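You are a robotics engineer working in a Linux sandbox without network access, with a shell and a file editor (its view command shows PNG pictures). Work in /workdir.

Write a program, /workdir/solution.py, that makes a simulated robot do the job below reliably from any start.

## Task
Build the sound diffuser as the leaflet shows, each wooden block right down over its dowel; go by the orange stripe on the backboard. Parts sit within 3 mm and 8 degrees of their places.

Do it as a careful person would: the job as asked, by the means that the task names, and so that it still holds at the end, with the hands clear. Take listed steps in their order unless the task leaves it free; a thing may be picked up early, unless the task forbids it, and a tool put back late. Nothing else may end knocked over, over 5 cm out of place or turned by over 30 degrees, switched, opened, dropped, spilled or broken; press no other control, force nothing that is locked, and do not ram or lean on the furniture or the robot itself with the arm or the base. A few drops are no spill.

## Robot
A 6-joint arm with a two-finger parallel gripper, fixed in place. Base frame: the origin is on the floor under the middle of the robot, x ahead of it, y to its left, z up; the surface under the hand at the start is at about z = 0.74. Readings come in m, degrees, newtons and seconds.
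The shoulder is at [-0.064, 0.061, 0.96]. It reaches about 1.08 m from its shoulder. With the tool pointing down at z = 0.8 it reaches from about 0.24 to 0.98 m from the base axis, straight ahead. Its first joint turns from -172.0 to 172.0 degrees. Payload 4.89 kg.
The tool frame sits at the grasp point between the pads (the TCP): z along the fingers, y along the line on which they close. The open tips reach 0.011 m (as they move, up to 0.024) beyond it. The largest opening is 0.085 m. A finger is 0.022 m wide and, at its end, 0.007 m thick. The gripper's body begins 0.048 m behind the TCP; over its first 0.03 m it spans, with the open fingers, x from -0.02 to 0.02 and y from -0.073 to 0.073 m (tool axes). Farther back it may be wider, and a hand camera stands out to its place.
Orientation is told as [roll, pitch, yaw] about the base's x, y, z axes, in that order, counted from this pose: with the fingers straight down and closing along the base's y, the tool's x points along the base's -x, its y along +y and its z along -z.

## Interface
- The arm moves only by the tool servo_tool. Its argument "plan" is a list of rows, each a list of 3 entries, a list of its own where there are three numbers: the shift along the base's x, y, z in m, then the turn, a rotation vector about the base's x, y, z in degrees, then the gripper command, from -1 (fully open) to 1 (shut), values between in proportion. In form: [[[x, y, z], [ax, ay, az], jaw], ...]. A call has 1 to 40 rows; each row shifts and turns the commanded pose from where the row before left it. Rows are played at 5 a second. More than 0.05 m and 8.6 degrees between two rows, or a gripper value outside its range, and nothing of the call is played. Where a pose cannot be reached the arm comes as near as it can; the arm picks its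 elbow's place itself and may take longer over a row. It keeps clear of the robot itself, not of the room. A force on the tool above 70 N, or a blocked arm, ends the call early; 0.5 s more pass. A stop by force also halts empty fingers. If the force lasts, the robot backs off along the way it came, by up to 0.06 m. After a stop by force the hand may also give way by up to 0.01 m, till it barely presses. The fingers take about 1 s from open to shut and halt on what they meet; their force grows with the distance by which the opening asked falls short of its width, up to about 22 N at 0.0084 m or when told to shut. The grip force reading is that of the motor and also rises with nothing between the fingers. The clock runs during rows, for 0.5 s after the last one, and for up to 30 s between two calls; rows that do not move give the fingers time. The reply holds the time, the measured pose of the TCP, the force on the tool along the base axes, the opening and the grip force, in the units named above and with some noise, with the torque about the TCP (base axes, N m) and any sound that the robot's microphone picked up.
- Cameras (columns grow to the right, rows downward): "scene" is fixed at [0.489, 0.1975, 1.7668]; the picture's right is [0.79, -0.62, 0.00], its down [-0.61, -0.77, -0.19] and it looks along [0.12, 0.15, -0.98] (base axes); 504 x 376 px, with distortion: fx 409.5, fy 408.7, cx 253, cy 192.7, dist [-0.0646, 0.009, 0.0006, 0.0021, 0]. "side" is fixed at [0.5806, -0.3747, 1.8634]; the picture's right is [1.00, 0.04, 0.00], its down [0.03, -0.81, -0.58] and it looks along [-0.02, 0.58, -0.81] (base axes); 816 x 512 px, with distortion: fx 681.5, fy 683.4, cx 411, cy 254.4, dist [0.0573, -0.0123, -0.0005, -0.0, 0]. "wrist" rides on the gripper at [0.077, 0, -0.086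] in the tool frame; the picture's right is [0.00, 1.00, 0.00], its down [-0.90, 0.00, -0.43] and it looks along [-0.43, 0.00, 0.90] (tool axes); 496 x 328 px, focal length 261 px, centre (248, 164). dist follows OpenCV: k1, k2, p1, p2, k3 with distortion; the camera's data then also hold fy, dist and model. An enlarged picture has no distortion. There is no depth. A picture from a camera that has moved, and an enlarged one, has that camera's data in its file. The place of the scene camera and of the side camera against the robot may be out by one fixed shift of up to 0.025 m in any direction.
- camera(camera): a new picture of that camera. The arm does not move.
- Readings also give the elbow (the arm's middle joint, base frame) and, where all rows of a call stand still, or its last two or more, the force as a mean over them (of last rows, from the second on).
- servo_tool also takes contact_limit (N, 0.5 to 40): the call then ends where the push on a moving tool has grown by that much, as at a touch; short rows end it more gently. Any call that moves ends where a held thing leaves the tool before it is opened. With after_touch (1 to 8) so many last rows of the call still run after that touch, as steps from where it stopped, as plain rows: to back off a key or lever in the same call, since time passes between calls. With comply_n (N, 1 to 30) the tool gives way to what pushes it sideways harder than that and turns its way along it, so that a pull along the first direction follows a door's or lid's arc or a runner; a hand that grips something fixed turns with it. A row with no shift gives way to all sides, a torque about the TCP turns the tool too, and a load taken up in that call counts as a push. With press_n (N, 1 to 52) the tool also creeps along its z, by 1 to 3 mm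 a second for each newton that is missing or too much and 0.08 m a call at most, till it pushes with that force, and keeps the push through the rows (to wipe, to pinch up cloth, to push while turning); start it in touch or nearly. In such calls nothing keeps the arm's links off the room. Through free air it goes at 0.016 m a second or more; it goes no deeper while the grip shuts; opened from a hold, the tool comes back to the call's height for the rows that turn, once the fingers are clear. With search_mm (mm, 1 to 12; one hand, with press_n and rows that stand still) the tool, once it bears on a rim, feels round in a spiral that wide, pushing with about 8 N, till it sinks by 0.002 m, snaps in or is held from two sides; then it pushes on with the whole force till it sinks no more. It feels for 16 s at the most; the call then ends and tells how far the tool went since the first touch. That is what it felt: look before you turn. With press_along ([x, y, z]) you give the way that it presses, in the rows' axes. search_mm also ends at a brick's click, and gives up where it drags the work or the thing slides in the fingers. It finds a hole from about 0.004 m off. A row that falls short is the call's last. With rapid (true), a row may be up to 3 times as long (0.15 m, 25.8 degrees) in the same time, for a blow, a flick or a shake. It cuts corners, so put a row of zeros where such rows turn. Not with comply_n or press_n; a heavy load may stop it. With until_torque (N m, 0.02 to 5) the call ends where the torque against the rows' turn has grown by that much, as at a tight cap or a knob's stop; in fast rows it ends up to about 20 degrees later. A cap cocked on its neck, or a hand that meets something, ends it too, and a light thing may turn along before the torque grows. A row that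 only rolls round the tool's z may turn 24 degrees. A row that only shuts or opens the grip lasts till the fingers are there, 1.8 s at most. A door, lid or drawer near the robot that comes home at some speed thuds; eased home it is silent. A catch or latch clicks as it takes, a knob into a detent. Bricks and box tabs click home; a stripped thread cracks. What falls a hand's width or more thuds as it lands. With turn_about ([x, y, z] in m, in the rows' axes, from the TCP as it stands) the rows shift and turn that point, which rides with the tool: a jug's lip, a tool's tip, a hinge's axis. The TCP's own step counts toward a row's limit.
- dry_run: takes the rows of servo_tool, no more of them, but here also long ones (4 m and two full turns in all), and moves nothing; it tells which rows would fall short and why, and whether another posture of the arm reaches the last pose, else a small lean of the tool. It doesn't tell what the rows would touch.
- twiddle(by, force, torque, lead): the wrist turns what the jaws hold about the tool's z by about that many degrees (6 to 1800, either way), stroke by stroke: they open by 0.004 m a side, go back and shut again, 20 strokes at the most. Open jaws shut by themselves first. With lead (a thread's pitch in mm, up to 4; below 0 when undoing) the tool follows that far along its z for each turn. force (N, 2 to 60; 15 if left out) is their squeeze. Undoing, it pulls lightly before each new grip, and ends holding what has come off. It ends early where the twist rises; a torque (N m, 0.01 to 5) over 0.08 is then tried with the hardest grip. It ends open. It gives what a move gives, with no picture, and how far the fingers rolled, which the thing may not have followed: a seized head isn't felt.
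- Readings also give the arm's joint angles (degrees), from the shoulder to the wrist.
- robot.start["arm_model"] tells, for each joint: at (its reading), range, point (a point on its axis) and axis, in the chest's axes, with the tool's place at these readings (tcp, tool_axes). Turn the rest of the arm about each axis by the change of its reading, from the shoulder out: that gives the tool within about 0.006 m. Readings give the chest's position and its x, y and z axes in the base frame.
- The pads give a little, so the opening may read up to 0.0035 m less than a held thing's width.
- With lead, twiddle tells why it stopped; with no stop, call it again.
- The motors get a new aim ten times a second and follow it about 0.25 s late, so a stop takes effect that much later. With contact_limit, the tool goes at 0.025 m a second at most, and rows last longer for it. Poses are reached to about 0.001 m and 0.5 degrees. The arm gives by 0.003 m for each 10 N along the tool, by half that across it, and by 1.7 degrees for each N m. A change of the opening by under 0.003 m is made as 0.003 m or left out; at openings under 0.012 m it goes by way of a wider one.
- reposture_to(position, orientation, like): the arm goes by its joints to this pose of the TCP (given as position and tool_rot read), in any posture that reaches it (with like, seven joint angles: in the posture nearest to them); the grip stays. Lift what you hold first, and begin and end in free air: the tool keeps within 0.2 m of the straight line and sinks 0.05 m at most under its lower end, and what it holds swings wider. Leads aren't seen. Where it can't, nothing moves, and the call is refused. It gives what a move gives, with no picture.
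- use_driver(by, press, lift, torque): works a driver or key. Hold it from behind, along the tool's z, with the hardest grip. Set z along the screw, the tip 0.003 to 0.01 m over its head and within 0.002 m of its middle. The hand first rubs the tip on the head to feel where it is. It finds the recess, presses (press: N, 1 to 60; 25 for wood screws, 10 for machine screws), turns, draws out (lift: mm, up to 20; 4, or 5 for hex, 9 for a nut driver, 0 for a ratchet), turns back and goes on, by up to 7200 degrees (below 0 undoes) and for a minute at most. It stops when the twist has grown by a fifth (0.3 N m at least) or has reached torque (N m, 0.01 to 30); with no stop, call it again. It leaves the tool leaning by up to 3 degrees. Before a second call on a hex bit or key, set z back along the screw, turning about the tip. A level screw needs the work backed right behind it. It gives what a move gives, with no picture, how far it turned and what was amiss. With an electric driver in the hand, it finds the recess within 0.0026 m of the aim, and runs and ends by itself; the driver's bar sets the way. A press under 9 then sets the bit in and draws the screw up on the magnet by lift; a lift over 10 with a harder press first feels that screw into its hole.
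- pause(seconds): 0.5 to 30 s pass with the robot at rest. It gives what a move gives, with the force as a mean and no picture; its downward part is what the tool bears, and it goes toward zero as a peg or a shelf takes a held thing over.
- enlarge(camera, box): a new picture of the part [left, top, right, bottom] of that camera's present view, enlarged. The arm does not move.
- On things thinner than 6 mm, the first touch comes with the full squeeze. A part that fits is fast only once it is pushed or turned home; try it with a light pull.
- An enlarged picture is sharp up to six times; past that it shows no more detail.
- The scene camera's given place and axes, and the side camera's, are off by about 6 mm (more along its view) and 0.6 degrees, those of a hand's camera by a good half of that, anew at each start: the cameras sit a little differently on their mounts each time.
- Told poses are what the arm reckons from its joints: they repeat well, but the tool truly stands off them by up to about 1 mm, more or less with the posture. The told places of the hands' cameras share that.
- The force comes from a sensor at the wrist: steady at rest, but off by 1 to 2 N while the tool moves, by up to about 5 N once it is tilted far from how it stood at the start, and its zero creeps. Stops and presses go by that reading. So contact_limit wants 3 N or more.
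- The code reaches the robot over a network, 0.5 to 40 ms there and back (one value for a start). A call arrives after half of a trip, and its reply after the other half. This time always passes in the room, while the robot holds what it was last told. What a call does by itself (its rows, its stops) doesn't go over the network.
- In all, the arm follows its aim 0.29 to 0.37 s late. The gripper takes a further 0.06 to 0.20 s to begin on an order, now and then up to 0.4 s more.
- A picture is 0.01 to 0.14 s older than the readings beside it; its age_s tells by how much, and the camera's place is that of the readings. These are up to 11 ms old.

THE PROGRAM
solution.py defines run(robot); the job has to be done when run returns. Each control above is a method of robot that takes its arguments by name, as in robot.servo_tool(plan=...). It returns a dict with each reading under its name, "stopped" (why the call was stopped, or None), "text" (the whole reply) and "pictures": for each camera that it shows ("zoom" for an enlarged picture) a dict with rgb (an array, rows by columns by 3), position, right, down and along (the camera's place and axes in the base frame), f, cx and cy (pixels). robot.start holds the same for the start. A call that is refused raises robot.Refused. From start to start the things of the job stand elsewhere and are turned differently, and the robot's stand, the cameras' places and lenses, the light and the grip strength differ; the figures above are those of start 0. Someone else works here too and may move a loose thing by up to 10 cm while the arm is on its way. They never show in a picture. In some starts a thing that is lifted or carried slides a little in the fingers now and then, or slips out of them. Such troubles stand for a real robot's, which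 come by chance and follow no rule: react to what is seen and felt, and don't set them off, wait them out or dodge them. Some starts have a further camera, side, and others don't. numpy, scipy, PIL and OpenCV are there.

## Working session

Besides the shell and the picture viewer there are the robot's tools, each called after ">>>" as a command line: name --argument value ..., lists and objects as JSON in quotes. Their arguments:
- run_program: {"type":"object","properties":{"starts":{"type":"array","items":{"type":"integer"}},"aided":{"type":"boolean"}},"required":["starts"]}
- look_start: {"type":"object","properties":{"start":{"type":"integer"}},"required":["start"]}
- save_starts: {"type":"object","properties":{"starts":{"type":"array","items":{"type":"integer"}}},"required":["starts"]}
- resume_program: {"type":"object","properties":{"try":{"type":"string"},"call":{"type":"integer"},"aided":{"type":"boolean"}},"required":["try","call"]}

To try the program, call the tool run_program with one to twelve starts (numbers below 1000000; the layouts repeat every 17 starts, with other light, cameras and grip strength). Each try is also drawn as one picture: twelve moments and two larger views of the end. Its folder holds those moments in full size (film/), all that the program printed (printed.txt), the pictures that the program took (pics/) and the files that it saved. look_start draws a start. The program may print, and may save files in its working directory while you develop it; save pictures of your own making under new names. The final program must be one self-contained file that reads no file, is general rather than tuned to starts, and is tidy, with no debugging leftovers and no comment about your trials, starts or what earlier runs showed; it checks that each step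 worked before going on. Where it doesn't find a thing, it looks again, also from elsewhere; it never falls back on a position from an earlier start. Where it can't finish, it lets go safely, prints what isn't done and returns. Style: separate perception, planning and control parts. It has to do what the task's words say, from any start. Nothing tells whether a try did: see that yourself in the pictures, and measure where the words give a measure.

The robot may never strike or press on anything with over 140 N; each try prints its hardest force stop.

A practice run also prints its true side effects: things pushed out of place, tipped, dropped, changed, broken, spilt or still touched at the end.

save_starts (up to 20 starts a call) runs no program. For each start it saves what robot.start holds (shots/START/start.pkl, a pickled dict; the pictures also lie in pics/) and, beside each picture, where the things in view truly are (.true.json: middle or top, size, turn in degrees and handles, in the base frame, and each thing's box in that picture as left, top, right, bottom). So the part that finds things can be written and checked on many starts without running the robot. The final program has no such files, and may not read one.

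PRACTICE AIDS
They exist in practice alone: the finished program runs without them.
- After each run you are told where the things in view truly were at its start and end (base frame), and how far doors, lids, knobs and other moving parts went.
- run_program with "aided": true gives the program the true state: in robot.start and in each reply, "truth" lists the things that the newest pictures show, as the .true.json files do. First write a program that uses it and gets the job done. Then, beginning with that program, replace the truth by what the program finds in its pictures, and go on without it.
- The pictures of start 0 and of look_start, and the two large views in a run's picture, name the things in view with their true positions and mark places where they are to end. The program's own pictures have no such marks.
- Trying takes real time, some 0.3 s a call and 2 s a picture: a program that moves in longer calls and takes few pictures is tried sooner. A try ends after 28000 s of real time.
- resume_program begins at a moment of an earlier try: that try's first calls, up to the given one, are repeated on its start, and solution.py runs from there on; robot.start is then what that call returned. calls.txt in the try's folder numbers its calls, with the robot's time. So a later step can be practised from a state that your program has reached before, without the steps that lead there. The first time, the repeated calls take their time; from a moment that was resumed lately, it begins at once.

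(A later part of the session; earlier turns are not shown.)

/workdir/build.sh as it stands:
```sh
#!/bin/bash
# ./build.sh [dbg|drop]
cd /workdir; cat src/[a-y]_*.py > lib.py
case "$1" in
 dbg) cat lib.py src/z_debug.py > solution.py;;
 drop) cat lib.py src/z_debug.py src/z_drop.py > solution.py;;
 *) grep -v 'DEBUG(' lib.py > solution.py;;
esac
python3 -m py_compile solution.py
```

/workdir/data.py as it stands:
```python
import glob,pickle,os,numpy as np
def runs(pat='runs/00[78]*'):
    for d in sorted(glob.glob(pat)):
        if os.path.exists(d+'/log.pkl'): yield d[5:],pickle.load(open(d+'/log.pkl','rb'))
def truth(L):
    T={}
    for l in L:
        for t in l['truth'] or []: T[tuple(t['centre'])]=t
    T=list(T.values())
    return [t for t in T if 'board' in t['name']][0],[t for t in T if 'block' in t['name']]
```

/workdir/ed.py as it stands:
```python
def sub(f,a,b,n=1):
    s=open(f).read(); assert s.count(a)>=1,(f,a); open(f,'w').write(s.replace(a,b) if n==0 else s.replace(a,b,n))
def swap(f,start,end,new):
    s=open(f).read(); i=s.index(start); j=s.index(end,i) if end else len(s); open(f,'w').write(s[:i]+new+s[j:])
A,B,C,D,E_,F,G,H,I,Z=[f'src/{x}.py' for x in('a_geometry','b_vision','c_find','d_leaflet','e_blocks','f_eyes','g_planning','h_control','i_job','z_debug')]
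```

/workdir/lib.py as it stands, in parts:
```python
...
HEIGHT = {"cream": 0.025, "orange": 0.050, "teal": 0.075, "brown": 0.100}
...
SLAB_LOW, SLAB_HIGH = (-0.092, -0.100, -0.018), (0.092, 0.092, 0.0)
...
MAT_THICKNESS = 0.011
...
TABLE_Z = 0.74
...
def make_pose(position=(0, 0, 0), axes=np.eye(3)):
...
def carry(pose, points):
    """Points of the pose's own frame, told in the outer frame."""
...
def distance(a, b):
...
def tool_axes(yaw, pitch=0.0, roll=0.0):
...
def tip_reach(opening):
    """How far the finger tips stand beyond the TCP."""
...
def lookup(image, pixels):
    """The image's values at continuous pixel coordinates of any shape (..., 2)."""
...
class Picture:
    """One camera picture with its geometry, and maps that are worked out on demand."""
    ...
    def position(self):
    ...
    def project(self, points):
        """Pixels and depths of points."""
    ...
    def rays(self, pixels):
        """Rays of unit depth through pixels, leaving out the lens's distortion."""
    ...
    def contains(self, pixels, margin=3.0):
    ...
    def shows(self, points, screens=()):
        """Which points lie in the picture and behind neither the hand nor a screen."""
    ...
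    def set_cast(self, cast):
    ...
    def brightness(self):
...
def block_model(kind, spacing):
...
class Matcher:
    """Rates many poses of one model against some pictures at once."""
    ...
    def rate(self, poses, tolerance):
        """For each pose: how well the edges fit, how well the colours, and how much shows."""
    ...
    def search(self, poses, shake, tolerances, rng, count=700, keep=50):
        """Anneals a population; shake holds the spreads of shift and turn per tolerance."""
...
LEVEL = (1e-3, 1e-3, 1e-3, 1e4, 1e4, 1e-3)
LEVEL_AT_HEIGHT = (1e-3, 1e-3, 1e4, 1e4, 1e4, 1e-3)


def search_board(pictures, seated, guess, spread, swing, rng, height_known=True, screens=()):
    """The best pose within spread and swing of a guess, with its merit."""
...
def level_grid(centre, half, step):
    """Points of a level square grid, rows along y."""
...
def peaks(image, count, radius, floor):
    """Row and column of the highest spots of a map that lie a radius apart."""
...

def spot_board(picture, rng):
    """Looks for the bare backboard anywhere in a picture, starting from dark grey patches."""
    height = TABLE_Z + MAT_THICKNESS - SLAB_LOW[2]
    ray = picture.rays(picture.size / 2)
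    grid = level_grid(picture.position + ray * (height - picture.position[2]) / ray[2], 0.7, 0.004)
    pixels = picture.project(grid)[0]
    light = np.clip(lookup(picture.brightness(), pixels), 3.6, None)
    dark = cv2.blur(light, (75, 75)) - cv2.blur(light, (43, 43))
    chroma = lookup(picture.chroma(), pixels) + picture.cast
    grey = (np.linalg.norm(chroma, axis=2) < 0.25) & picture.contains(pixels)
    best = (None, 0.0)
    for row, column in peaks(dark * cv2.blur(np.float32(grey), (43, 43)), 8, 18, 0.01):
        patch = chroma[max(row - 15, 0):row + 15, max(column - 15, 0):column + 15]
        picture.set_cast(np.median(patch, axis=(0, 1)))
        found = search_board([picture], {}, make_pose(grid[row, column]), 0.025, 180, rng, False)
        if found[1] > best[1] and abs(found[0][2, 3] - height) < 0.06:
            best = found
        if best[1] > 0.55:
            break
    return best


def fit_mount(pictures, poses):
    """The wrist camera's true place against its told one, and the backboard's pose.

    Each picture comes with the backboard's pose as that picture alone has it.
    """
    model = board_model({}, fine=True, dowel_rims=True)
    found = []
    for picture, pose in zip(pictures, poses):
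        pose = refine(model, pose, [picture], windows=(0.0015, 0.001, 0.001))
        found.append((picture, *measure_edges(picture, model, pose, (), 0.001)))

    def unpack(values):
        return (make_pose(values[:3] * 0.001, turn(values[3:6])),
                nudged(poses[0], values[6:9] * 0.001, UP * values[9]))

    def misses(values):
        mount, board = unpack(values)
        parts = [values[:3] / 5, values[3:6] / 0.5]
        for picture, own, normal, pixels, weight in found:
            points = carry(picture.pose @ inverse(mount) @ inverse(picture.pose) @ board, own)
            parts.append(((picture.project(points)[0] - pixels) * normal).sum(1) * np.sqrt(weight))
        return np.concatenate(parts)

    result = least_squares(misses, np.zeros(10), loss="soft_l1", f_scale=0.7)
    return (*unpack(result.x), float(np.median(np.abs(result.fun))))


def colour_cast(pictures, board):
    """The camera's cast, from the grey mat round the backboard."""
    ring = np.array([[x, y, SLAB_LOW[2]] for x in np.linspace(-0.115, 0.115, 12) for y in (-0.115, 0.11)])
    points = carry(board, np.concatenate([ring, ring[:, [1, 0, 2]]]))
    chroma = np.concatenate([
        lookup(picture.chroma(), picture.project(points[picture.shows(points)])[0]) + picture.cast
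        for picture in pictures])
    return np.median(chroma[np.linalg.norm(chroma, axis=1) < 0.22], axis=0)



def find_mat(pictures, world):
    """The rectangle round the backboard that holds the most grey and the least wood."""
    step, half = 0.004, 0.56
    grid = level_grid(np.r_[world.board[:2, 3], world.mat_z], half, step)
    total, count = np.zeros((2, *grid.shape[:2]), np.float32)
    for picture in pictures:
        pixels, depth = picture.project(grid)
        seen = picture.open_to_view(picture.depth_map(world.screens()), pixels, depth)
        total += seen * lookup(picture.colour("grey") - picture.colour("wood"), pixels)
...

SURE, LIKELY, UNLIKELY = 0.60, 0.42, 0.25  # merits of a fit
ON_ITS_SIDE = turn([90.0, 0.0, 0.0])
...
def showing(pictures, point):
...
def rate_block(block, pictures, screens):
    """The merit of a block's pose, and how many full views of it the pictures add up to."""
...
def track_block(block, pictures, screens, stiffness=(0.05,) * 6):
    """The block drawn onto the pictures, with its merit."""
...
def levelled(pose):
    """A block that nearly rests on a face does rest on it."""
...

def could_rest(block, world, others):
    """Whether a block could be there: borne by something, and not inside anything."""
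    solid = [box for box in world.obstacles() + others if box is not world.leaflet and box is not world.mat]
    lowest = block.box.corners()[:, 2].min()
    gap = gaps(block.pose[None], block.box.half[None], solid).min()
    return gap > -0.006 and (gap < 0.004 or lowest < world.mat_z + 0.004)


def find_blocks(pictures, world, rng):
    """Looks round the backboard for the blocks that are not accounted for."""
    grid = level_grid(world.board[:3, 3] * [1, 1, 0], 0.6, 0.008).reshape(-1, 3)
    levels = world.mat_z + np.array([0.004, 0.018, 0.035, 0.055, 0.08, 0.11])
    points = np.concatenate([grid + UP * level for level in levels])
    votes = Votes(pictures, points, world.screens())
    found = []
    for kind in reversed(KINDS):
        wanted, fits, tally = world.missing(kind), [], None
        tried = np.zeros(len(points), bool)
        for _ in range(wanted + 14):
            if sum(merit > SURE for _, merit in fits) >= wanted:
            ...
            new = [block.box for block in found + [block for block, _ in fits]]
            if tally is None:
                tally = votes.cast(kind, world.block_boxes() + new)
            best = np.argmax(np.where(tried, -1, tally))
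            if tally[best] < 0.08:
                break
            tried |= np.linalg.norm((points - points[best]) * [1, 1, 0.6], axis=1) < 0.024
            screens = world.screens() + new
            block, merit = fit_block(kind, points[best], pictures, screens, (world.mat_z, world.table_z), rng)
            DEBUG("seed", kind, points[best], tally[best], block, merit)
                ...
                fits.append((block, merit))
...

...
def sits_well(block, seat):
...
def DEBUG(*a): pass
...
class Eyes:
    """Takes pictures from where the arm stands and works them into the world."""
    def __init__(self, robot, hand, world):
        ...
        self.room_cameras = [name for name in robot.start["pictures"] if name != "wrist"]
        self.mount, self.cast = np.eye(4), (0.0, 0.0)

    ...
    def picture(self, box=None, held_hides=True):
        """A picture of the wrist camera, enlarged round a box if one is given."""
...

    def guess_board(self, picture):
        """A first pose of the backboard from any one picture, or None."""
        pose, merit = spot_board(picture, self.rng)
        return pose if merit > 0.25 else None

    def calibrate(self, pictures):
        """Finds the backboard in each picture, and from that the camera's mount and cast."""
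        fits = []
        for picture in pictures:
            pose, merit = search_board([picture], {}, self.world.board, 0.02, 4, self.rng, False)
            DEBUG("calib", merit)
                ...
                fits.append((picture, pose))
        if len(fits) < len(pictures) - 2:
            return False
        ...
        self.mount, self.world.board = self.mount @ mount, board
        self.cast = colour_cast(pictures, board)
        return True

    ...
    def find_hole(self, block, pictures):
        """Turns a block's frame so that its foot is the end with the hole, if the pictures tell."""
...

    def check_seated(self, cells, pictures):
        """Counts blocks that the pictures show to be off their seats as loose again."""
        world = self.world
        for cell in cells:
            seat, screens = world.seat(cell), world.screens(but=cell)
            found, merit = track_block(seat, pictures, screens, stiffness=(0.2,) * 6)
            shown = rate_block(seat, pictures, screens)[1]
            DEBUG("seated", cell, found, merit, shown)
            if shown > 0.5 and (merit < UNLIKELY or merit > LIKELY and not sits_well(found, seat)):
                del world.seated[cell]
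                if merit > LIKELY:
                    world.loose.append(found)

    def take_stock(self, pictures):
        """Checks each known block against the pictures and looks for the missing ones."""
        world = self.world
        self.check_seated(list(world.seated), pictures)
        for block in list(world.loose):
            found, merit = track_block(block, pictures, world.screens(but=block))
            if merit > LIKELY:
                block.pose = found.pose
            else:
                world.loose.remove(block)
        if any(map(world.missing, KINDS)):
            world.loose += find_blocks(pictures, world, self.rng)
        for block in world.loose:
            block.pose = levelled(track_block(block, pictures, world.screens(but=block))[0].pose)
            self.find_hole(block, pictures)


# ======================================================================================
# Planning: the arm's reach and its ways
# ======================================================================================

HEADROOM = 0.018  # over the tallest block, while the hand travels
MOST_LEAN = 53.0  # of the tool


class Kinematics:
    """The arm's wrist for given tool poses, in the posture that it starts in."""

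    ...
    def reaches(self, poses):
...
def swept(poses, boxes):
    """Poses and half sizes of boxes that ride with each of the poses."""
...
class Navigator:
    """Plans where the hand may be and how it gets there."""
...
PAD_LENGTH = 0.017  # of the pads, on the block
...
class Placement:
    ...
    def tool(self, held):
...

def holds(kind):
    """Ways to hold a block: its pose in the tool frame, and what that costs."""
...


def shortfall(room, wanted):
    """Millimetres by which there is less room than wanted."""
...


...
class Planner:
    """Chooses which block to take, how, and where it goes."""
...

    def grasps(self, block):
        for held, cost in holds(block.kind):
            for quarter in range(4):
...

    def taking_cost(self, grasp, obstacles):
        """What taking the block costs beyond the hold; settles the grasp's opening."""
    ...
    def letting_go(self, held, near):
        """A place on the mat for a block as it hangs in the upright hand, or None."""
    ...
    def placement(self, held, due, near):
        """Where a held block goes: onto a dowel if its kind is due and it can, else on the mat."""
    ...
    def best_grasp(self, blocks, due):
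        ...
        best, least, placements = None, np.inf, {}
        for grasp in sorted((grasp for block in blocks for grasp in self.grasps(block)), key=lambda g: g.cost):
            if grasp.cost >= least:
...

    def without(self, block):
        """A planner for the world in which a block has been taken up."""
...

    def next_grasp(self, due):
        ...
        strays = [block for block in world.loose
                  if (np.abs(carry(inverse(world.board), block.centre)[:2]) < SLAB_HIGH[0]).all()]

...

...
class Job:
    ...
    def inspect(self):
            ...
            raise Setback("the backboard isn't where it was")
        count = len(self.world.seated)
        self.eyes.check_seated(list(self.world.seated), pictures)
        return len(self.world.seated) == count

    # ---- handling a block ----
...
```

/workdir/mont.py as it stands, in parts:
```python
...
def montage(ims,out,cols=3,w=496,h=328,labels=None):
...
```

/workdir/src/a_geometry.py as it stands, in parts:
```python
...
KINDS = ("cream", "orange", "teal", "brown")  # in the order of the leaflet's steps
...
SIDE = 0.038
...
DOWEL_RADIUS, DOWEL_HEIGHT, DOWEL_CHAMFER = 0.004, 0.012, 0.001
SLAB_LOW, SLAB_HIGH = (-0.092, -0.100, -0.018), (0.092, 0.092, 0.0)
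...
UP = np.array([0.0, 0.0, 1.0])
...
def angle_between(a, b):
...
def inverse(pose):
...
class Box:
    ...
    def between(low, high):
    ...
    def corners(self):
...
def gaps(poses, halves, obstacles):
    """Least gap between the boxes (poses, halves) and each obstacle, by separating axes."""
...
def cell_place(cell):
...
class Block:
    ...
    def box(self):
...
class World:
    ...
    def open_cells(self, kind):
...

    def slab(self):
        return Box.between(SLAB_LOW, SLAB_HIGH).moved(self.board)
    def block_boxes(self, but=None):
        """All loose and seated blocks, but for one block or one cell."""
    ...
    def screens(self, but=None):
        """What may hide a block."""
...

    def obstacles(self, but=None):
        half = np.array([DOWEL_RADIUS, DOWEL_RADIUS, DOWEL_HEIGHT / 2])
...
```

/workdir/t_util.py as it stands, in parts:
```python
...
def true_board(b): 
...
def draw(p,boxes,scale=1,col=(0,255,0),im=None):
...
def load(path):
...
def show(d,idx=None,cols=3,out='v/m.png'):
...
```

```bash
cd /workdir; python3 - <<'E'
from ed import *
swap(C,'def spot_board','def fit_mount','''def spot_board(picture, rng):
    """Looks for the bare backboard anywhere in a picture, starting from dark grey patches.

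    Gives its pose, the merit and the cast that makes it grey.
    """
    height = TABLE_Z + MAT_THICKNESS - SLAB_LOW[2]
    ray = picture.rays(picture.size / 2)
    grid = level_grid(picture.position + ray * (height - picture.position[2]) / ray[2], 0.7, 0.004)
    pixels = picture.project(grid)[0]
    light = np.clip(lookup(picture.brightness(), pixels), 3.6, None)
    dark = cv2.blur(light, (75, 75)) - cv2.blur(light, (43, 43))
    chroma = lookup(picture.chroma(), pixels) + picture.cast
    grey = (np.linalg.norm(chroma - USUAL_CAST, axis=2) < 0.3) & picture.contains(pixels)
    best = (None, 0.0, picture.cast)
    for row, column in peaks(dark * cv2.blur(np.float32(grey), (43, 43)), 8, 18, 0.01):
        patch = chroma[max(row - 15, 0):row + 15, max(column - 15, 0):column + 15]
        picture.set_cast(np.median(patch, axis=(0, 1)))
        pose, merit = search_board([picture], {}, make_pose(grid[row, column]), 0.025, 180, rng, False)
        if merit > best[1] and abs(pose[2, 3] - height) < 0.06:
            best = (pose, merit, picture.cast)
        if best[1] > 0.55:
            break
    return best


''')
sub(C,'LEVEL_AT_HEIGHT = (1e-3, 1e-3, 1e4, 1e4, 1e4, 1e-3)\n','LEVEL_AT_HEIGHT = (1e-3, 1e-3, 1e4, 1e4, 1e4, 1e-3)\nUSUAL_CAST = np.array([-0.06, 0.03])  # the middle of what cameras make of grey\n')
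swap(C,'def colour_cast','def find_mat','''def colour_cast(pictures, board):
    """By how much the pictures' cast has to change to make the mat round the backboard grey."""
    ring = np.array([[x, y, SLAB_LOW[2]] for x in np.linspace(-0.115, 0.115, 12) for y in (-0.115, 0.11)])
    points = carry(board, np.concatenate([ring, ring[:, [1, 0, 2]]]))
    chroma = np.concatenate([np.zeros((1, 2))] + [
        lookup(picture.chroma(), picture.project(points[picture.shows(points)])[0]) for picture in pictures])
    return np.median(chroma[np.linalg.norm(chroma, axis=1) < 0.22], axis=0)


''')
swap(F,'    def guess_board','    def calibrate','''    def guess_board(self, picture):
        """A first pose of the backboard from any one picture, or None; it gives a first cast, too."""
        pose, merit, cast = spot_board(picture, self.rng)
        DEBUG("guess", pose if pose is None else pose[:3, 3], merit, cast)
        if merit < 0.25:
            return None
        self.cast = cast
        return pose

''')
sub(F,'if len(fits) < len(pictures) - 2:','if len(fits) < max(4, len(pictures) - 2):')
sub(F,'self.cast = colour_cast(pictures, board)','self.cast = self.cast + colour_cast(pictures, board)')
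sub(F,'np.eye(4), (0.0, 0.0)','np.eye(4), np.zeros(2)')
E
./build.sh dbg; cat > t_spot2.py <<'E'
from lib import *
from t_util import true_board
import pickle,glob,json,sys,time
np.set_printoptions(precision=2,suppress=True,linewidth=200)
rng=np.random.default_rng(0)
for s in range(int(sys.argv[1]),77,2):
    st=pickle.load(open(f'shots/{s}/start.pkl','rb'))
    T=json.load(open(f'shots/{s}/pics/000_scene.true.json'))['things']
    B=true_board([t for t in T if 'board' in t['name']][0]); row=[]
    for cam in ('scene','side'):
        if cam not in st['pictures']: continue
        t=time.process_time()
        pose,m,c=spot_board(Picture(st['pictures'][cam]),rng)
        e=None if pose is None else distance(pose,B)*1000
        if e is None or e>45 or m<0.35: print(s,cam,e,round(m,2),c,round(time.process_time()-t,1),flush=True)
E
(OMP_NUM_THREADS=1 python3 t_spot2.py 0 > v/s0.txt & OMP_NUM_THREADS=1 python3 t_spot2.py 1 > v/s1.txt; wait); cat v/s0.txt v/s1.txt
```

```text
20 side 352.5283710404691 0.15 [ 0.06 -0.08] 2.1
30 side 47.78164099211123 0.33 [ 0.02 -0.04] 2.0
48 side 775.8387365929143 0.23 [ 0.01 -0.02] 2.1
56 scene 46.81731062252616 0.51 [ 0.05 -0.02] 1.7
60 side 495.05283763469527 0.18 [ 0.05 -0.09] 2.1
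62 side 739.8020364015764 0.19 [-0.03  0.21] 2.1
68 side 786.5661975281647 0.19 [0.   0.19] 2.2
74 side 703.8875448807582 0.25 [0.02 0.03] 2.1
76 scene 758.2338836237786 0.28 [ 0.12 -0.11] 1.6
76 side 664.5740110660386 0.4 [ 0.14 -0.13] 2.3
1 side 45.74977049762136 0.35 [ 0.03 -0.04] 2.1
15 side 741.998137692414 0.19 [0.   0.02] 2.1
17 scene 82.62245330823397 0.2 [ 0.01 -0.02] 1.6
25 side 429.8917887065335 0.18 [ 0.07 -0.01] 2.1
35 side 61.75020856050993 0.26 [ 0.05 -0.  ] 2.1
37 side 70.74366231569394 0.3 [ 0.06 -0.02] 2.1
41 side 613.6827318680589 0.33 [ 0.03 -0.03] 2.1
45 side 38.43127465546426 0.28 [-0.06  0.04] 2.1
47 side 709.074262947854 0.17 [ 0.04 -0.04] 2.1
55 side 53.11512698670189 0.25 [ 0.05 -0.06] 2.2
57 side 48.6537347275733 0.26 [0.04 0.01] 2.2
59 scene 808.0771396091149 0.21 [ 0.07 -0.03] 1.6
61 scene 309.2555031895613 0.2 [ 0.04 -0.07] 1.5
61 side 701.356367147087 0.2 [-0.09  0.14] 2.1
63 side 32.293384863144595 0.31 [ 0.04 -0.02] 2.0
67 side 27.314871349242125 0.28 [0.07 0.  ] 2.1
```

```bash
cd /workdir; for s in 17 20 21 30; do echo "== $s"; grep -c PLAN runs/014_start$s/dbg.txt; cat runs/014_start$s/printed.txt | sort | uniq -c; done; grep -n "FORCED\|SETBACK\|survey:\|plan none\|dump" runs/014_start17/dbg.txt | cut -c1-150 | head -70
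```

```text
== 17
35
      7 Looking again, since dropped on purpose.
      1 Not done: these blocks aren't on their dowels: 3 orange, 4 teal, 4 brown.
== 20
24
      7 Looking again, since dropped on purpose.
      1 Not done: these blocks aren't on their dowels: 1 cream.
== 21
27
      7 Looking again, since dropped on purpose.
      1 Not done: these blocks aren't on their dowels: 1 cream, 1 orange.
== 30
35
      7 Looking again, since dropped on purpose.
      4 Looking again, since the block has left the fingers.
      1 Looking again, since the block isn't where it was.
      1 Not done: these blocks aren't on their dowels: 3 brown.
29:[50] survey: missing [0, 0, 0, 0] mat [326. 698.  11.] 45 cpu11
46:[50] dump 1 survey
50:[59] FORCED DROP cream 7 17
51:[60] SETBACK dropped on purpose
52:[60] dump 2 setback
55:[82] survey: missing [0, 0, 0, 0] mat [326. 694.  11.] 46 cpu17
72:[82] dump 3 survey
76:[91] FORCED DROP cream 13 17
77:[92] SETBACK dropped on purpose
78:[92] dump 4 setback
81:[114] survey: missing [0, 0, 0, 0] mat [326. 698.  11.] 45 cpu24
98:[114] dump 5 survey
113:[143] FORCED DROP cream 5 20
114:[144] SETBACK dropped on purpose
115:[144] dump 6 setback
122:[166] survey: missing [0, 0, 0, 0] mat [326. 698.  11.] 45 cpu30
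125:[166] dump 7 survey
168:[240] FORCED DROP orange 25 31
169:[241] SETBACK dropped on purpose
170:[241] dump 8 setback
177:[263] survey: missing [0, 0, 0, 0] mat [326. 698.  11.] 45 cpu44
179:[263] dump 9 survey
180:[263] plan none
194:[285] plan none
201:[303] plan none
208:[320] plan none
216:[337] plan none
220:[345] FORCED DROP orange 8 17
221:[346] SETBACK dropped on purpose
222:[346] dump 10 setback
230:[368] survey: missing [0, 0, 0, 0] mat [326. 698.  11.] 45 cpu81
232:[368] dump 11 survey
233:[368] plan none
240:[386] plan none
247:[403] plan none
254:[420] plan none
261:[437] plan none
268:[454] plan none
272:[462] FORCED DROP orange 10 17
273:[463] SETBACK dropped on purpose
274:[463] dump 12 setback
282:[485] survey: missing [0, 0, 0, 0] mat [326. 698.  11.] 45 cpu138
284:[485] dump 13 survey
285:[485] plan none
289:[494] FORCED DROP orange 5 17
290:[495] SETBACK dropped on purpose
291:[495] dump 14 setback
299:[517] survey: missing [0, 0, 0, 0] mat [326. 698.  11.] 45 cpu153
301:[517] dump 15 survey
302:[517] plan none
309:[535] plan none
317:[553] plan none
324:[570] plan none
331:[587] plan none
338:[604] plan none
345:[621] plan none
352:[638] plan none
359:[655] plan none
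366:[672] plan none
373:[689] plan none
380:[706] plan none
387:[723] plan none
394:[740] plan none
401:[757] plan none
```

```bash
cd /workdir
sed -n 168,200p runs/014_start17/dbg.txt | cut -c1-170; python3 - <<'E'
from t_util import *
d=load('runs/014_start17/d09'); w=d['world']
print(w.seated)
for b in w.loose:
    l=inverse(w.board)@b.pose
    if np.abs(l[:2,3]).max()<.13: print(b.kind,l[:3,3]*1000,b.tilt,l[:3,2],b.hole_known)
P=sorted(range(len(d['pics'])),key=lambda i:np.linalg.norm(d['pics'][i].position-w.board[:3,3]))[:3]
show(d,P)
E
```

```text
[240] FORCED DROP orange 25 31
[241] SETBACK dropped on purpose
[241] dump 8 setback
[263] board m0.65 moved [0.05 0.07] 0.03
[263] seated (2, 3) m0.73 shown7.09 [0.72 0.7  0.01 0.53]
[263] seated (0, 2) m0.47 shown8.00 [0.63 0.72 0.05 0.59]
[263] seated (1, 0) m0.62 shown6.15 [0.93 0.65 1.51 0.1 ]
[263] seated (3, 0) m0.71 shown5.90 [0.37 0.63 0.09 0.12]
[263] seed orange [602.15 415.81 786.13] v0.72 m0.68 tilt75 err[ 1.57 -0.07  1.05] tilt75
[263] survey: missing [0, 0, 0, 0] mat [326. 698.  11.] 45 cpu44
[263]     orange [595.57 426.93 801.05] tilt75 err[ 1.57 -0.07  1.05] tilt75
[263] dump 9 survey
[263] plan none
[263] PLAN orange [359.51 563.36 776.18] tilt0 pitch0 open0.056 cost0.2 cpu44
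[268] block m0.92 change [ 0.05 -0.21  0.4 ] [0.15 0.2  0.14]
[268] hole orange tilt0 end1 facing0.84 size28.2 darker0.10
[272] held m0.95 [-0.53 -0.33 30.14] [-0.07 -0.63 -0.02] change [-0.15 -0.43 -0.17]
[274] board m0.82 moved [-0.46 -0.29] -0.08
[275] held m0.92 [-0.8   0.25 29.82] [-0.05 -0.59  0.09] change [-0.27  0.59 -0.32]
[277] held m0.96 [-0.86  0.03 29.78] [-0.12 -0.66  0.07] change [-0.06 -0.23 -0.03]
[278] board m0.81 moved [-0.11  0.06] 0.00
[278] lineup [-0.15  0.03 -0.11] max 0.23
[281] held m0.97 [-0.73  0.01 29.91] [-0.08 -0.72  0.05] change [ 0.13 -0.01  0.13]
[281] lowered 1.0 [-2.   0.9  5. ]
[283] residual [-0.5  -0.1  -2.24] [0. 0. 0.] {}
[284] seated (3, 3) m0.93 shown1.00 [0.13 0.99 0.22 0.25]
[285] plan none
[285] PLAN orange [747.59 224.05 776.9 ] tilt0 pitch0 open0.056 cost30.0 cpu52
[290] block m0.94 change [-0.12  0.09  0.24] [0.31 0.15 0.24]
[294] held m0.95 [ 0.38 -0.37 30.88] [-0.05 -0.75 -0.06] change [-0.16 -0.06  0.31]
[297] held m0.94 [ 0.15  0.13 30.78] [-0.02  0.24  0.06] change [-0.23  0.5  -0.1 ]
[300] STOPPED stopped in row 12: contact [0.7538, 0.2037, 0.8077] [-0.7, 0.1, -0.5] [-0.04, -0.13, 0.02] 0.0384
[301] held m0.96 [-0.16  0.24 30.95] [-0.07  0.25  0.04] change [-0.32  0.11  0.18]
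{(2, 3): 'cream', (0, 2): 'cream', (1, 0): 'cream', (3, 0): 'cream'}
orange [-29.6  -13.51  31.92] 75.27023690470571 [-0.81 -0.53  0.25] True
```

View /workdir/v/m.png

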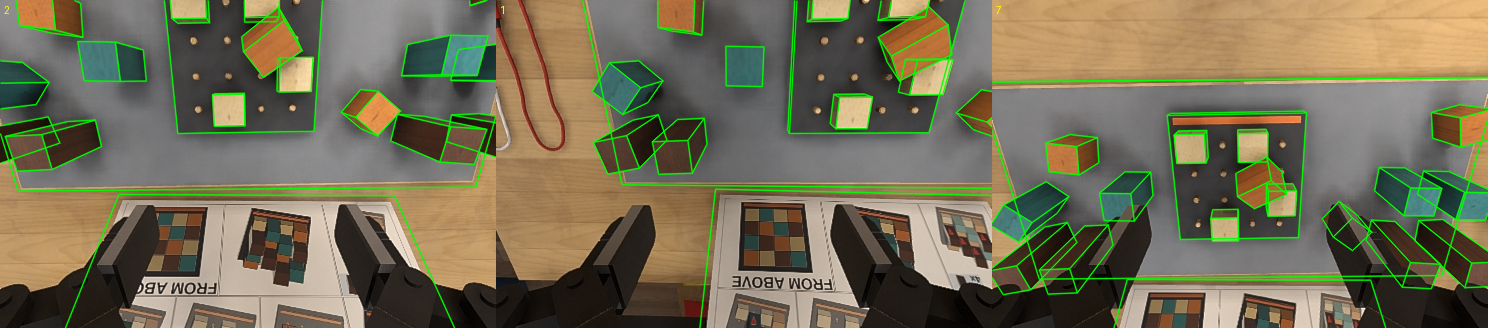

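```bash
cd /workdir; cat > t_g17.py <<'E'
from t_util import *
import collections,sys
d=load(sys.argv[1]); w=d['world']
nav=Navigator(Kinematics(d['start']),w); pl=Planner(nav,w)
b=[b for b in w.loose if np.abs((inverse(w.board)@b.pose)[:2,3]).max()<.1][0]
print(b.pose, b.pose[2,:3])
obs=w.obstacles(but=b); C=collections.Counter(); rows=[]
for g in pl.grasps(b):
    ap,lift=nav.column(g.tool,way=g.way),nav.column(g.tool,g.held)
    r=nav.kinematics.reaches(np.concatenate([ap,lift]))
    closed=nav.room(lift,SIDE,obs)
    resting=np.minimum(gaps(*swept(lift[:1],[g.held.box]),obs),0)
    hook=(gaps(*swept(lift[1:],[g.held.box]),obs)-resting).min()
    room=nav.room(ap,.046,obs); own=nav.room(ap,.046,[b.box])
    ok=(r,closed>.0008,hook>-.002,room>.0008,own>.002); C[ok]+=1
    if all(ok):
        p=pl.without(b).placement(g.held,'orange',b.centre); rows.append((g.cost,angle_between(g.held.pose[:3,2],-UP),angle_between(g.tool[:3,2],-UP),p and p.cost))
for k,v in C.items(): print(k,v)
print(rows[:20])
E
python3 t_g17.py runs/014_start17/d09
```

```text
[[ 0.06 -0.31 -0.95  0.6 ]
 [ 0.9  -0.39  0.19  0.43]
 [-0.43 -0.87  0.25  0.8 ]
 [ 0.    0.    0.    1.  ]] [-0.43 -0.87  0.25]
(False, np.False_, np.True_, np.False_, np.True_) 38
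(True, np.False_, np.True_, np.False_, np.True_) 116
[]
```

```bash
cd /workdir; python3 - <<'E'
from ed import *
swap(G,'def holds(kind)','def shortfall','''def hold(x, z, pitch):
    """A block's pose in the tool frame, where the pads lie at x and z of its side."""
    axes = tool_axes(0.0, pitch)
    return inverse(make_pose(np.array([x, 0.0, z]) + axes[:, 2] * (PAD_LENGTH / 2 - tip_reach(SIDE)), axes))


def good_holds(kind):
    """Holds at a block's end, or amid a lying one, with what they cost."""
    top = HEIGHT[kind] / 2
    for pitch in np.arange(-172.5, 180.1, 7.5):
        if 70 < abs(pitch) < 110:
            spots = [(0.009 * np.sign(pitch), 0.0, 0.0)]
        else:
            end = 1 if abs(pitch) < 90 else -1
            spots = [(aside, end * (top - depth), 150 * abs(aside) + cost)
                     for aside in (0.0, -0.004, 0.004) for depth, cost in ((0.009, 0), (0.007, 0.5), (0.012, 0.7))]
        for x, z, cost in spots:
            yield hold(x, z, pitch), cost + 0.12 * abs(pitch)


def makeshift_holds(kind):
    """Holds all along the rim of a block's side, for one that is hard to get at."""
    top = HEIGHT[kind] / 2
    for inset, cost in ((0.008, 0.0), (0.004, 2.0), (0.001, 5.0)):
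        xs, zs = (np.linspace(inset - half, half - inset, int(half / 0.007) + 1) for half in (SIDE / 2, top))
        rim = {(x, z) for x in xs for z in zs if x in (xs[0], xs[-1]) or z in (zs[0], zs[-1])}
        for (x, z), pitch in itertools.product(sorted(rim), np.arange(-165.0, 180.1, 15.0)):
            yield hold(x, z, pitch), cost + 50 * np.hypot(x, z)


''')
sub(G,'''    def grasps(self, block):
        for held, cost in holds(block.kind):''','''    def grasps(self, block, holds):
        for held, cost in holds(block.kind):''')
sub(G,'for grasp in self.grasps(block)), key','for grasp in self.grasps(block, good_holds)), key')
sub(G,'''    def without(self, block):''','''    def makeshift_grasp(self, block, due):
        """Any grasp that gets a block out of a tight place, or None."""
        obstacles, later = self.world.obstacles(but=block), self.without(block)
        grasps = list(self.grasps(block, makeshift_holds))
        for grasp in grasps:
            grasp.cost += self.taking_cost(grasp, obstacles)
        possible = sorted((grasp for grasp in grasps if np.isfinite(grasp.cost)), key=lambda grasp: grasp.cost)
        DEBUG("makeshift", block.kind, len(grasps), [round(grasp.cost, 1) for grasp in possible[:5]], len(possible))
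        return next((grasp for grasp in possible[:20] if later.placement(grasp.held, due, block.centre)
                     or later.letting_go(grasp.held, block.centre)), None)

    def without(self, block):''')
E
./build.sh dbg; cat > t_g17.py <<'E'
from t_util import *
import lib,collections,sys,time
lib.DEBUG=lambda *a: print(*a) if a[0]=='makeshift' else 0
d=load(sys.argv[1]); w=d['world']
nav=Navigator(Kinematics(d['start']),w); pl=Planner(nav,w)
b=[b for b in w.loose if np.abs((inverse(w.board)@b.pose)[:2,3]).max()<.1][0]
t=time.process_time(); g=pl.makeshift_grasp(b,'orange'); print(g and (g.held.pose,g.opening,g.tool),time.process_time()-t)
E
python3 t_g17.py runs/014_start17/d09
```

```text
makeshift orange 420 [np.float64(4.5), np.float64(4.5), np.float64(5.2), np.float64(5.2), np.float64(6.0)] 44
(array([[-0.26,  0.  , -0.97,  0.02],
       [ 0.  ,  1.  ,  0.  ,  0.  ],
       [ 0.97,  0.  , -0.26,  0.03],
       [ 0.  ,  0.  ,  0.  ,  1.  ]]), 0.056, array([[ 1.  , -0.06, -0.05,  0.58],
       [-0.08, -0.9 , -0.43,  0.44],
       [-0.02,  0.43, -0.9 ,  0.83],
       [ 0.  ,  0.  ,  0.  ,  1.  ]])) 0.6525513539999999
```

```bash
cd /workdir; for s in 20 21; do echo == $s; awk '/ seated /{ if ($0 ~ /m0\.[0-4]/) print; else { s=$0; sub(/.*\[ */,"",s); sub(/\]/,"",s); n=split(s,a," "); if (a[1]>1.9 || a[2]>2.4 || a[2]<-2.4 || a[3]>3.5 || a[4]>3.5) print } } /survey:|dump.*survey|plan none/' runs/014_start$s/dbg.txt | cut -c1-150 | tail -42; done; echo == 30; tail -60 runs/014_start30/dbg.txt | grep -v "seated\|held\|board\|hole" | cut -c1-170
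```

```text
== 20
[49] survey: missing [0, 0, 0, 0] mat [326. 702.  11.] 45 cpu10
[49] dump 1 survey
[83] survey: missing [0, 0, 0, 0] mat [326. 702.  11.] 45 cpu16
[83] dump 3 survey
[206] survey: missing [0, 0, 0, 0] mat [326. 702.  11.] 45 cpu31
[206] dump 5 survey
[238] survey: missing [0, 0, 0, 0] mat [326. 702.  11.] 45 cpu39
[238] dump 7 survey
[280] survey: missing [1, 0, 0, 0] mat [326. 702.  11.] 45 cpu54
[280] dump 9 survey
[316] survey: missing [1, 0, 0, 0] mat [326. 702.  11.] 45 cpu74
[316] dump 10 survey
[336] survey: missing [1, 0, 0, 0] mat [326. 702.  11.] 45 cpu85
[336] dump 11 survey
[372] survey: missing [1, 0, 0, 0] mat [326. 702.  11.] 45 cpu110
[372] dump 12 survey
[404] survey: missing [1, 0, 0, 0] mat [326. 702.  11.] 45 cpu122
[404] dump 14 survey
[512] survey: missing [1, 0, 0, 0] mat [326. 702.  11.] 45 cpu139
[512] dump 16 survey
[562] survey: missing [1, 0, 0, 0] mat [326. 702.  11.] 45 cpu164
[562] dump 18 survey
== 21
[49] survey: missing [0, 0, 0, 0] mat [326. 702.  11.] 45 cpu9
[49] dump 1 survey
[111] survey: missing [0, 0, 0, 0] mat [326. 698.  11.] 45 cpu17
[111] dump 3 survey
[228] survey: missing [0, 0, 0, 0] mat [326. 698.  11.] 45 cpu27
[228] dump 5 survey
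[279] survey: missing [0, 0, 0, 0] mat [326. 702.  11.] 45 cpu37
[279] dump 7 survey
[350] seated (2, 3) m0.61 shown6.43 [ 0.61  0.83 10.    0.16]
[350] survey: missing [0, 0, 0, 0] mat [326. 702.  11.] 45 cpu48
[350] dump 9 survey
[405] survey: missing [0, 0, 0, 0] mat [326. 702.  11.] 45 cpu56
[405] dump 11 survey
[483] survey: missing [0, 0, 0, 0] mat [326. 702.  11.] 45 cpu65
[483] dump 13 survey
[561] seated (1, 2) m0.10 shown5.48 [0.39 0.71 0.04 0.27]
[561] seated (2, 3) m0.26 shown4.29 [0.39 0.76 0.72 0.18]
[561] seated (0, 3) m0.47 shown5.71 [0.45 0.58 0.43 0.12]
[561] survey: missing [0, 1, 1, 0] mat [326. 702.  11.] 45 cpu87
[561] dump 15 survey
[597] seated (0, 2) m0.49 shown14.86 [0.24 0.86 0.1  0.94]
[597] seated (2, 3) m0.24 shown10.28 [0.35 0.93 0.65 0.02]
[597] seated (0, 3) m0.49 shown11.47 [0.37 0.69 0.4  0.07]
[597] survey: missing [1, 1, 0, 0] mat [326. 702.  11.] 45 cpu115
[597] dump 16 survey
[635] survey: missing [1, 0, 0, 0] mat [326. 702.  11.] 45 cpu143
[635] dump 17 survey
[671] survey: missing [1, 0, 0, 0] mat [326. 702.  11.] 45 cpu165
[671] dump 18 survey
[679] plan none
[699] survey: missing [1, 1, 0, 0] mat [326. 702.  11.] 45 cpu184
[699] dump 19 survey
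[735] survey: missing [1, 1, 0, 0] mat [326. 702.  11.] 45 cpu215
[735] dump 20 survey
== 30
[823]     teal [569.68 545.09 771.4 ] tilt90 err[ 0.68 -0.91  1.4 ] tilt90
[823] PLAN teal [569.68 545.09 771.4 ] tilt90 pitch60 open0.056 cost67.9 cpu140
[828] block m0.93 change [-0.16 -0.18 -0.54] [ 0.01 -0.11 -0.01]
[838] STOPPED stopped in row 12: contact [0.5919, 0.5279, 0.7847] [-0.7, 1.0, 2.3] [-0.17, -0.15, -0.04] 0.0384
[841] PLAN teal [565.32 551.31 771.44] tilt90 pitch60 open0.056 cost67.9 cpu147
[846] block m0.92 change [ 0.66 -0.39 -0.45] [-0.04  0.06 -0.09]
[856] STOPPED stopped in row 12: contact [0.5932, 0.5274, 0.7826] [-1.1, 0.7, 2.5] [-0.18, -0.18, -0.04] 0.0384
[859] PLAN teal [565.75 551.   770.6 ] tilt91 pitch60 open0.056 cost68.0 cpu154
[863] block m0.92 change [ 0.04  0.23 -0.06] [-0.16 -0.05  0.1 ]
[873] STOPPED stopped in row 13: contact [0.5929, 0.5284, 0.7831] [-0.6, 0.7, 2.8] [-0.12, -0.13, -0.07] 0.0384
[876] PLAN teal [566.11 551.53 770.71] tilt90 pitch60 open0.056 cost67.9 cpu160
[880] block m0.93 change [0.13 0.38 0.07] [-0.07  0.07  0.09]
[890] STOPPED stopped in row 13: contact [0.5927, 0.5273, 0.7846] [-0.5, 0.5, 3.0] [-0.16, -0.15, -0.04] 0.0384
[893] PLAN teal [565.81 550.71 771.19] tilt89 pitch53 open0.056 cost42.3 cpu166
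[898] block m0.94 change [ 0.37  0.03 -0.31] [0.03 0.2  0.16]
[908] STOPPED stopped in row 12: contact [0.5404, 0.5745, 0.7869] [2.1, 0.5, 2.2] [0.1, 0.34, -0.21] 0.0384
[911] PLAN teal [565.64 551.79 771.24] tilt90 pitch38 open0.056 cost6.0 cpu167
[916] block m0.92 change [-0.31 -0.13  0.13] [-0.08  0.17 -0.17]
[926] lineup [-0.06 -0.75  0.14] max 0.84
[929] lineup [ 0.02 -0.08  0.1 ] max 0.17
[932] lowered 0.7 [-0.9  1.7  6.6]
[935] PLAN brown [616.26 667.63 802.02] tilt0 pitch0 open0.056 cost0.8 cpu168
[940] block m0.94 change [ 0.19  0.78 -0.08] [-0.35 -0.15 -0.11]
[950] lineup [ 0.52  0.04 -0.18] max 0.67
[953] lineup [ 0.09 -0.38 -0.71] max 0.44
[956] lowered 1.0 [ 0.6 -0.4  4.9]
[960] END cpu170
```

```bash
cd /workdir; python3 - <<'E'
from t_util import *
d=load('runs/014_start21/d15'); w=d['world']
print(w.seated)
P=sorted(range(len(d['pics'])),key=lambda i:np.linalg.norm(d['pics'][i].position-w.board[:3,3]))[:3]
ims=[np.clip(d['pics'][i].rgb,0,255).astype(np.uint8) for i in P]
for c in [(1,2),(2,3),(0,3)]:
    seat=w.seat(c); m=Matcher(block_model(seat.kind,0.006),showing(d['pics'],seat.centre),w.screens(but=c)); print(c,seat.kind,m.rate(seat.pose[None],.0012))
d=load('runs/014_start20/d09'); w=d['world']
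P=sorted(range(len(d['pics'])),key=lambda i:np.linalg.norm(d['pics'][i].position-w.board[:3,3]))[:3]
ims+=[draw(d['pics'][i],w.block_boxes()) for i in P]
montage(ims,'v/m.png')
E
grep -n "^\[5[0-6]" runs/014_start21/dbg.txt | grep -v "held\|seated\|hole" | cut -c1-150 | tail -22; grep "^\[280\] seed" runs/014_start20/dbg.txt | head -4
```

```text
{(0, 2): 'cream', (3, 0): 'cream', (1, 0): 'cream', (2, 1): 'orange', (2, 3): 'cream', (3, 3): 'orange', (0, 0): 'orange', (0, 3): 'teal', (3, 2): 'teal'}
(1, 2) orange (array([0.26]), array([0.28]), array([5.48]))
(2, 3) cream (array([0.44]), array([0.47]), array([4.29]))
(0, 3) teal (array([0.47]), array([0.97]), array([5.71]))
333:[561] seed teal [203.44 867.02 754.57] v0.45 m0.32 tilt41 err[-107.67  155.36  -47.13] tilt0
334:[561] seed teal [243.44 811.02 830.57] v0.43 m0.28 tilt89 err[-80.18 147.39  -7.99] tilt0
335:[561] seed teal [603.44 555.02 768.57] v0.42 m0.22 tilt42 err[ 22.7   -6.01 -30.06] tilt0
336:[561] seed teal [ 243.44 1059.02  754.57] v0.41 m0.32 tilt52 err[-181.35  250.28  -33.07] tilt0
337:[561] seed teal [235.44 915.02 830.57] v0.41 m0.27 tilt84 err[-173.87  112.2   -26.09] tilt0
338:[561] seed orange [595.44 539.02 768.57] v0.36 m0.43 tilt89 err[  9.04 -19.84 -34.7 ] tilt0
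339:[561] seed orange [707.44 723.02 805.57] v0.29 m0.05 tilt0 err[126.35 140.56 -34.94] tilt0
340:[561] seed orange [803.44 603.02 785.57] v0.27 m0.33 tilt60 err[147.74 103.4  -23.99] tilt0
341:[561] seed orange [571.44 539.02 805.57] v0.26 m0.23 tilt88 err[ 18.07 -21.16 -31.46] tilt0
342:[561] seed orange [843.44 595.02 805.57] v0.25 m0.07 tilt1 err[149.23 105.13 -30.28] tilt0
343:[561] seed orange [819.44 603.02 830.57] v0.24 m0.08 tilt93 err[152.29 104.17 -25.97] tilt0
344:[561] seed orange [539.44 443.02 785.57] v0.22 m0.50 tilt39 err[-29.23   2.91 -39.18] tilt0
345:[561] seed orange [555.44 427.02 768.57] v0.21 m0.41 tilt65 err[-22.69  -4.87 -27.43] tilt0
346:[561] seed orange [579.44 403.02 768.57] v0.21 m0.46 tilt50 err[-12.45 -14.53 -30.24] tilt0
347:[561] seed orange [875.44 579.02 830.57] v0.21 m0.09 tilt3 err[129.26 132.51 -13.47] tilt0
348:[561] seed orange [483.44 499.02 768.57] v0.20 m0.56 tilt14 err[  8.91  -8.58 -25.88] tilt0
349:[561] seed orange [859.44 563.02 860.57] v0.20 m0.08 tilt2 err[130.96 132.97 -13.6 ] tilt0
350:[561] seed orange [547.44 419.02 805.57] v0.20 m0.48 tilt72 err[-27.91  -0.45 -31.5 ] tilt0
351:[561] seed orange [515.44 467.02 805.57] v0.20 m0.39 tilt6 err[-4.08 -8.57 -2.06] tilt0
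352:[561] seed orange [515.44 443.02 830.57] v0.19 m0.28 tilt3 err[-26.7   -7.07 -15.03] tilt0
353:[561] survey: missing [0, 1, 1, 0] mat [326. 702.  11.] 45 cpu87
354:[561] dump 15 survey
[280] seed cream [649.6  461.77 785.85] v0.72 m0.68 tilt1 err[1.39 1.16 1.12] tilt0
[280] seed cream [633.6  445.77 805.85] v0.56 m0.68 tilt1 err[1.41 1.13 1.16] tilt0
[280] seed cream [625.6  469.77 805.85] v0.39 m0.68 tilt1 err[1.38 1.16 1.11] tilt0
[280] seed cream [473.6  797.77 754.85] v0.36 m0.37 tilt20 err[-44.18  17.29 -53.26] tilt0
```

View /workdir/v/m.png

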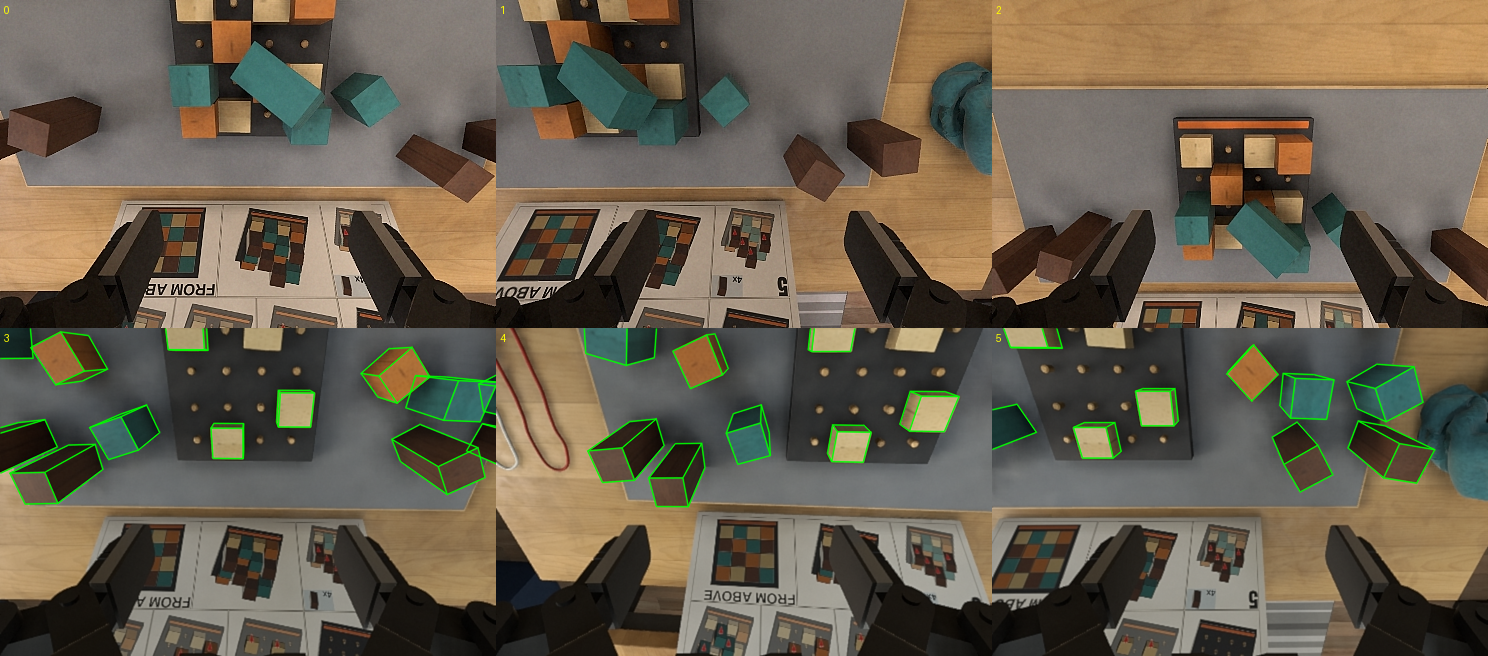

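```bash
cd /workdir; python3 - <<'E'
from ed import *
# world
swap(A,'    def obstacles(self, but=None):',None,'''    def solids(self):
        """What a block can neither be inside nor fall through."""
        return self.block_boxes() + [self.slab(), Box.between((-2, -2, 0), (2, 2, self.table_z))]

    def dowels(self, but=None):
        half = np.array([DOWEL_RADIUS, DOWEL_RADIUS, DOWEL_HEIGHT / 2])
        return [Box(self.board @ make_pose(cell_place(cell) + UP * half[2]), half)
                for cell in CELLS if cell not in self.seated and cell != but]

    def obstacles(self, but=None):
        return self.screens(but) + self.dowels(but) + self.solids()[-1:] + [self.mat] * (self.mat is not None)

    def is_over_board(self, point, margin=0.0):
        return bool((np.abs(carry(inverse(self.board), point)[:2]) < SLAB_HIGH[0] + margin).all())

    def floors(self, point):
        """Heights on which a block near a point may rest."""
        if not self.is_over_board(point):
            return [self.mat_z, self.table_z]
        tops = [0.0, DOWEL_HEIGHT] + sorted({HEIGHT[kind] for kind in self.seated.values()})
        return [self.mat_z] + [self.board[2, 3] + top for top in tops]
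''')
sub(A,'''    def solids(self):
        """What a block can neither be inside nor fall through."""
        return self.block_boxes() + [self.slab(), Box.between((-2, -2, 0), (2, 2, self.table_z))]
''','''    def table(self):
        return Box.between((-2, -2, 0), (2, 2, self.table_z))
''')
sub(A,'self.solids()[-1:]','[self.table()]')
sub(A,'def is_over_board(self, point, margin=0.0):','def is_over_board(self, point):')
sub(A,'SLAB_HIGH[0] + margin)','SLAB_HIGH[0])')
swap(E_,'def could_rest','def find_blocks','''def could_rest(block, world, others):
    """Whether a block could be there: borne by something, and inside nothing but round a dowel."""
    solid = world.block_boxes() + [world.slab(), world.table()] + others
    gap = gaps(block.pose[None], block.box.half[None], solid + world.dowels())
    lowest = block.box.corners()[:, 2].min()
    return gap[:len(solid)].min() > -0.006 and (gap.min() < 0.004 or lowest < world.mat_z + 0.004)


''')
sub(E_,'0.08, 0.11])','0.08, 0.11, 0.14])')
sub(E_,'(world.mat_z, world.table_z), rng)','world.floors(points[best]), rng)')
swap(F,'    def check_seated',None,'''    def check_seated(self, cells, pictures):
        """Counts blocks that the pictures show off their seats as loose again. Tells if all sit well.

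        While a block is missing, it may be lying on a seated one and hiding it.
        """
        world, count = self.world, len(self.world.seated)
        nothing_hides = not any(map(world.missing, KINDS))
        for cell in cells:
            seat, screens = world.seat(cell), world.screens(but=cell)
            found, merit = track_block(seat, pictures, screens, stiffness=(0.2,) * 6)
            shown = rate_block(seat, pictures, screens)[1]
            DEBUG("seated", cell, found, merit, shown)
            if shown > 0.5 and merit > LIKELY and not sits_well(found, seat):
                world.unseat(cell).pose = found.pose
            elif shown > 0.5 and merit < ABSENT and nothing_hides:
                del world.seated[cell]
        return len(world.seated) == count

    def find_missing(self, pictures):
        """Looks for the blocks that aren't accounted for; one may have come down on its own dowel."""
        world = self.world
        if not any(map(world.missing, KINDS)):
            return
        for block in find_blocks(pictures, world, self.rng):
            seats = [cell for cell in world.open_cells(block.kind) if sits_well(block, world.seat(cell))]
            if seats:
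                world.seated[seats[0]] = block.kind
            else:
                world.loose.append(block)

    def take_stock(self, pictures):
        """Checks each known block against the pictures and looks for the missing ones."""
        world = self.world
        for block in list(world.loose):
            found, merit = track_block(block, pictures, world.screens(but=block))
            if merit > LIKELY:
                block.pose = found.pose
            else:
                world.loose.remove(block)
        self.find_missing(pictures)
        if not self.check_seated(list(world.seated), pictures):
            self.find_missing(pictures)
        for block in world.loose:
            block.pose = levelled(track_block(block, pictures, world.screens(but=block))[0].pose)
            self.find_hole(block, pictures)
''')
sub(E_,'SURE, LIKELY, UNLIKELY = 0.60, 0.42, 0.25','SURE, LIKELY, UNLIKELY, ABSENT = 0.60, 0.42, 0.25, 0.15')
sub(A,'''    def slab(self):''','''    def unseat(self, cell):
        """Counts a seated block as a loose one."""
        self.loose.append(self.seat(cell))
        del self.seated[cell]
        return self.loose[-1]

    def slab(self):''')
sub(I,'''        count = len(self.world.seated)
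        self.eyes.check_seated(list(self.world.seated), pictures)
        return len(self.world.seated) == count
''','''        return self.eyes.check_seated(list(self.world.seated), pictures)
''')
E
python3 - <<'E'
import glob,re,numpy as np
R=[]
for f in glob.glob('/workdir/runs/01[234]*/dbg.txt'):
    for l in open(f):
        m=re.search(r'seated \((\d), (\d)\) m(\S+) shown(\S+) \[(.*)\]',l)
        if m: R.append([float(m[3]),float(m[4]),*map(float,m[5].split())])
R=np.array(R); S=R[R[:,1]>.5]; print(len(R),len(S)); print('merit',np.sort(S[:,0])[:30])
G=S[S[:,0]>.42]
for k,n in zip(range(2,6),'aside up turned tilt'.split()): print(n,np.sort(np.abs(G[:,k]))[-16:])
E
```

```text
715 715
merit [0.1  0.24 0.26 0.47 0.47 0.49 0.49 0.5  0.53 0.53 0.53 0.54 0.55 0.55
 0.56 0.57 0.57 0.57 0.58 0.58 0.58 0.58 0.59 0.59 0.6  0.6  0.61 0.61
 0.61 0.61]
aside [1.06 1.07 1.07 1.09 1.16 1.16 1.16 1.22 1.22 1.24 1.26 1.29 1.33 1.41
 1.48 1.82]
up [1.72 1.73 1.74 1.75 1.77 1.77 1.78 1.78 1.81 1.81 1.82 1.84 1.87 1.96
 1.96 1.97]
turned [ 0.72  0.73  0.77  0.8   0.8   0.86  0.88  0.9   1.06  1.1   1.18  1.27
  1.3   1.43  1.51 10.  ]
tilt [1.32 1.34 1.37 1.38 1.43 1.45 1.48 1.51 1.53 1.53 1.55 1.67 1.91 2.16
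 2.27 2.37]
```

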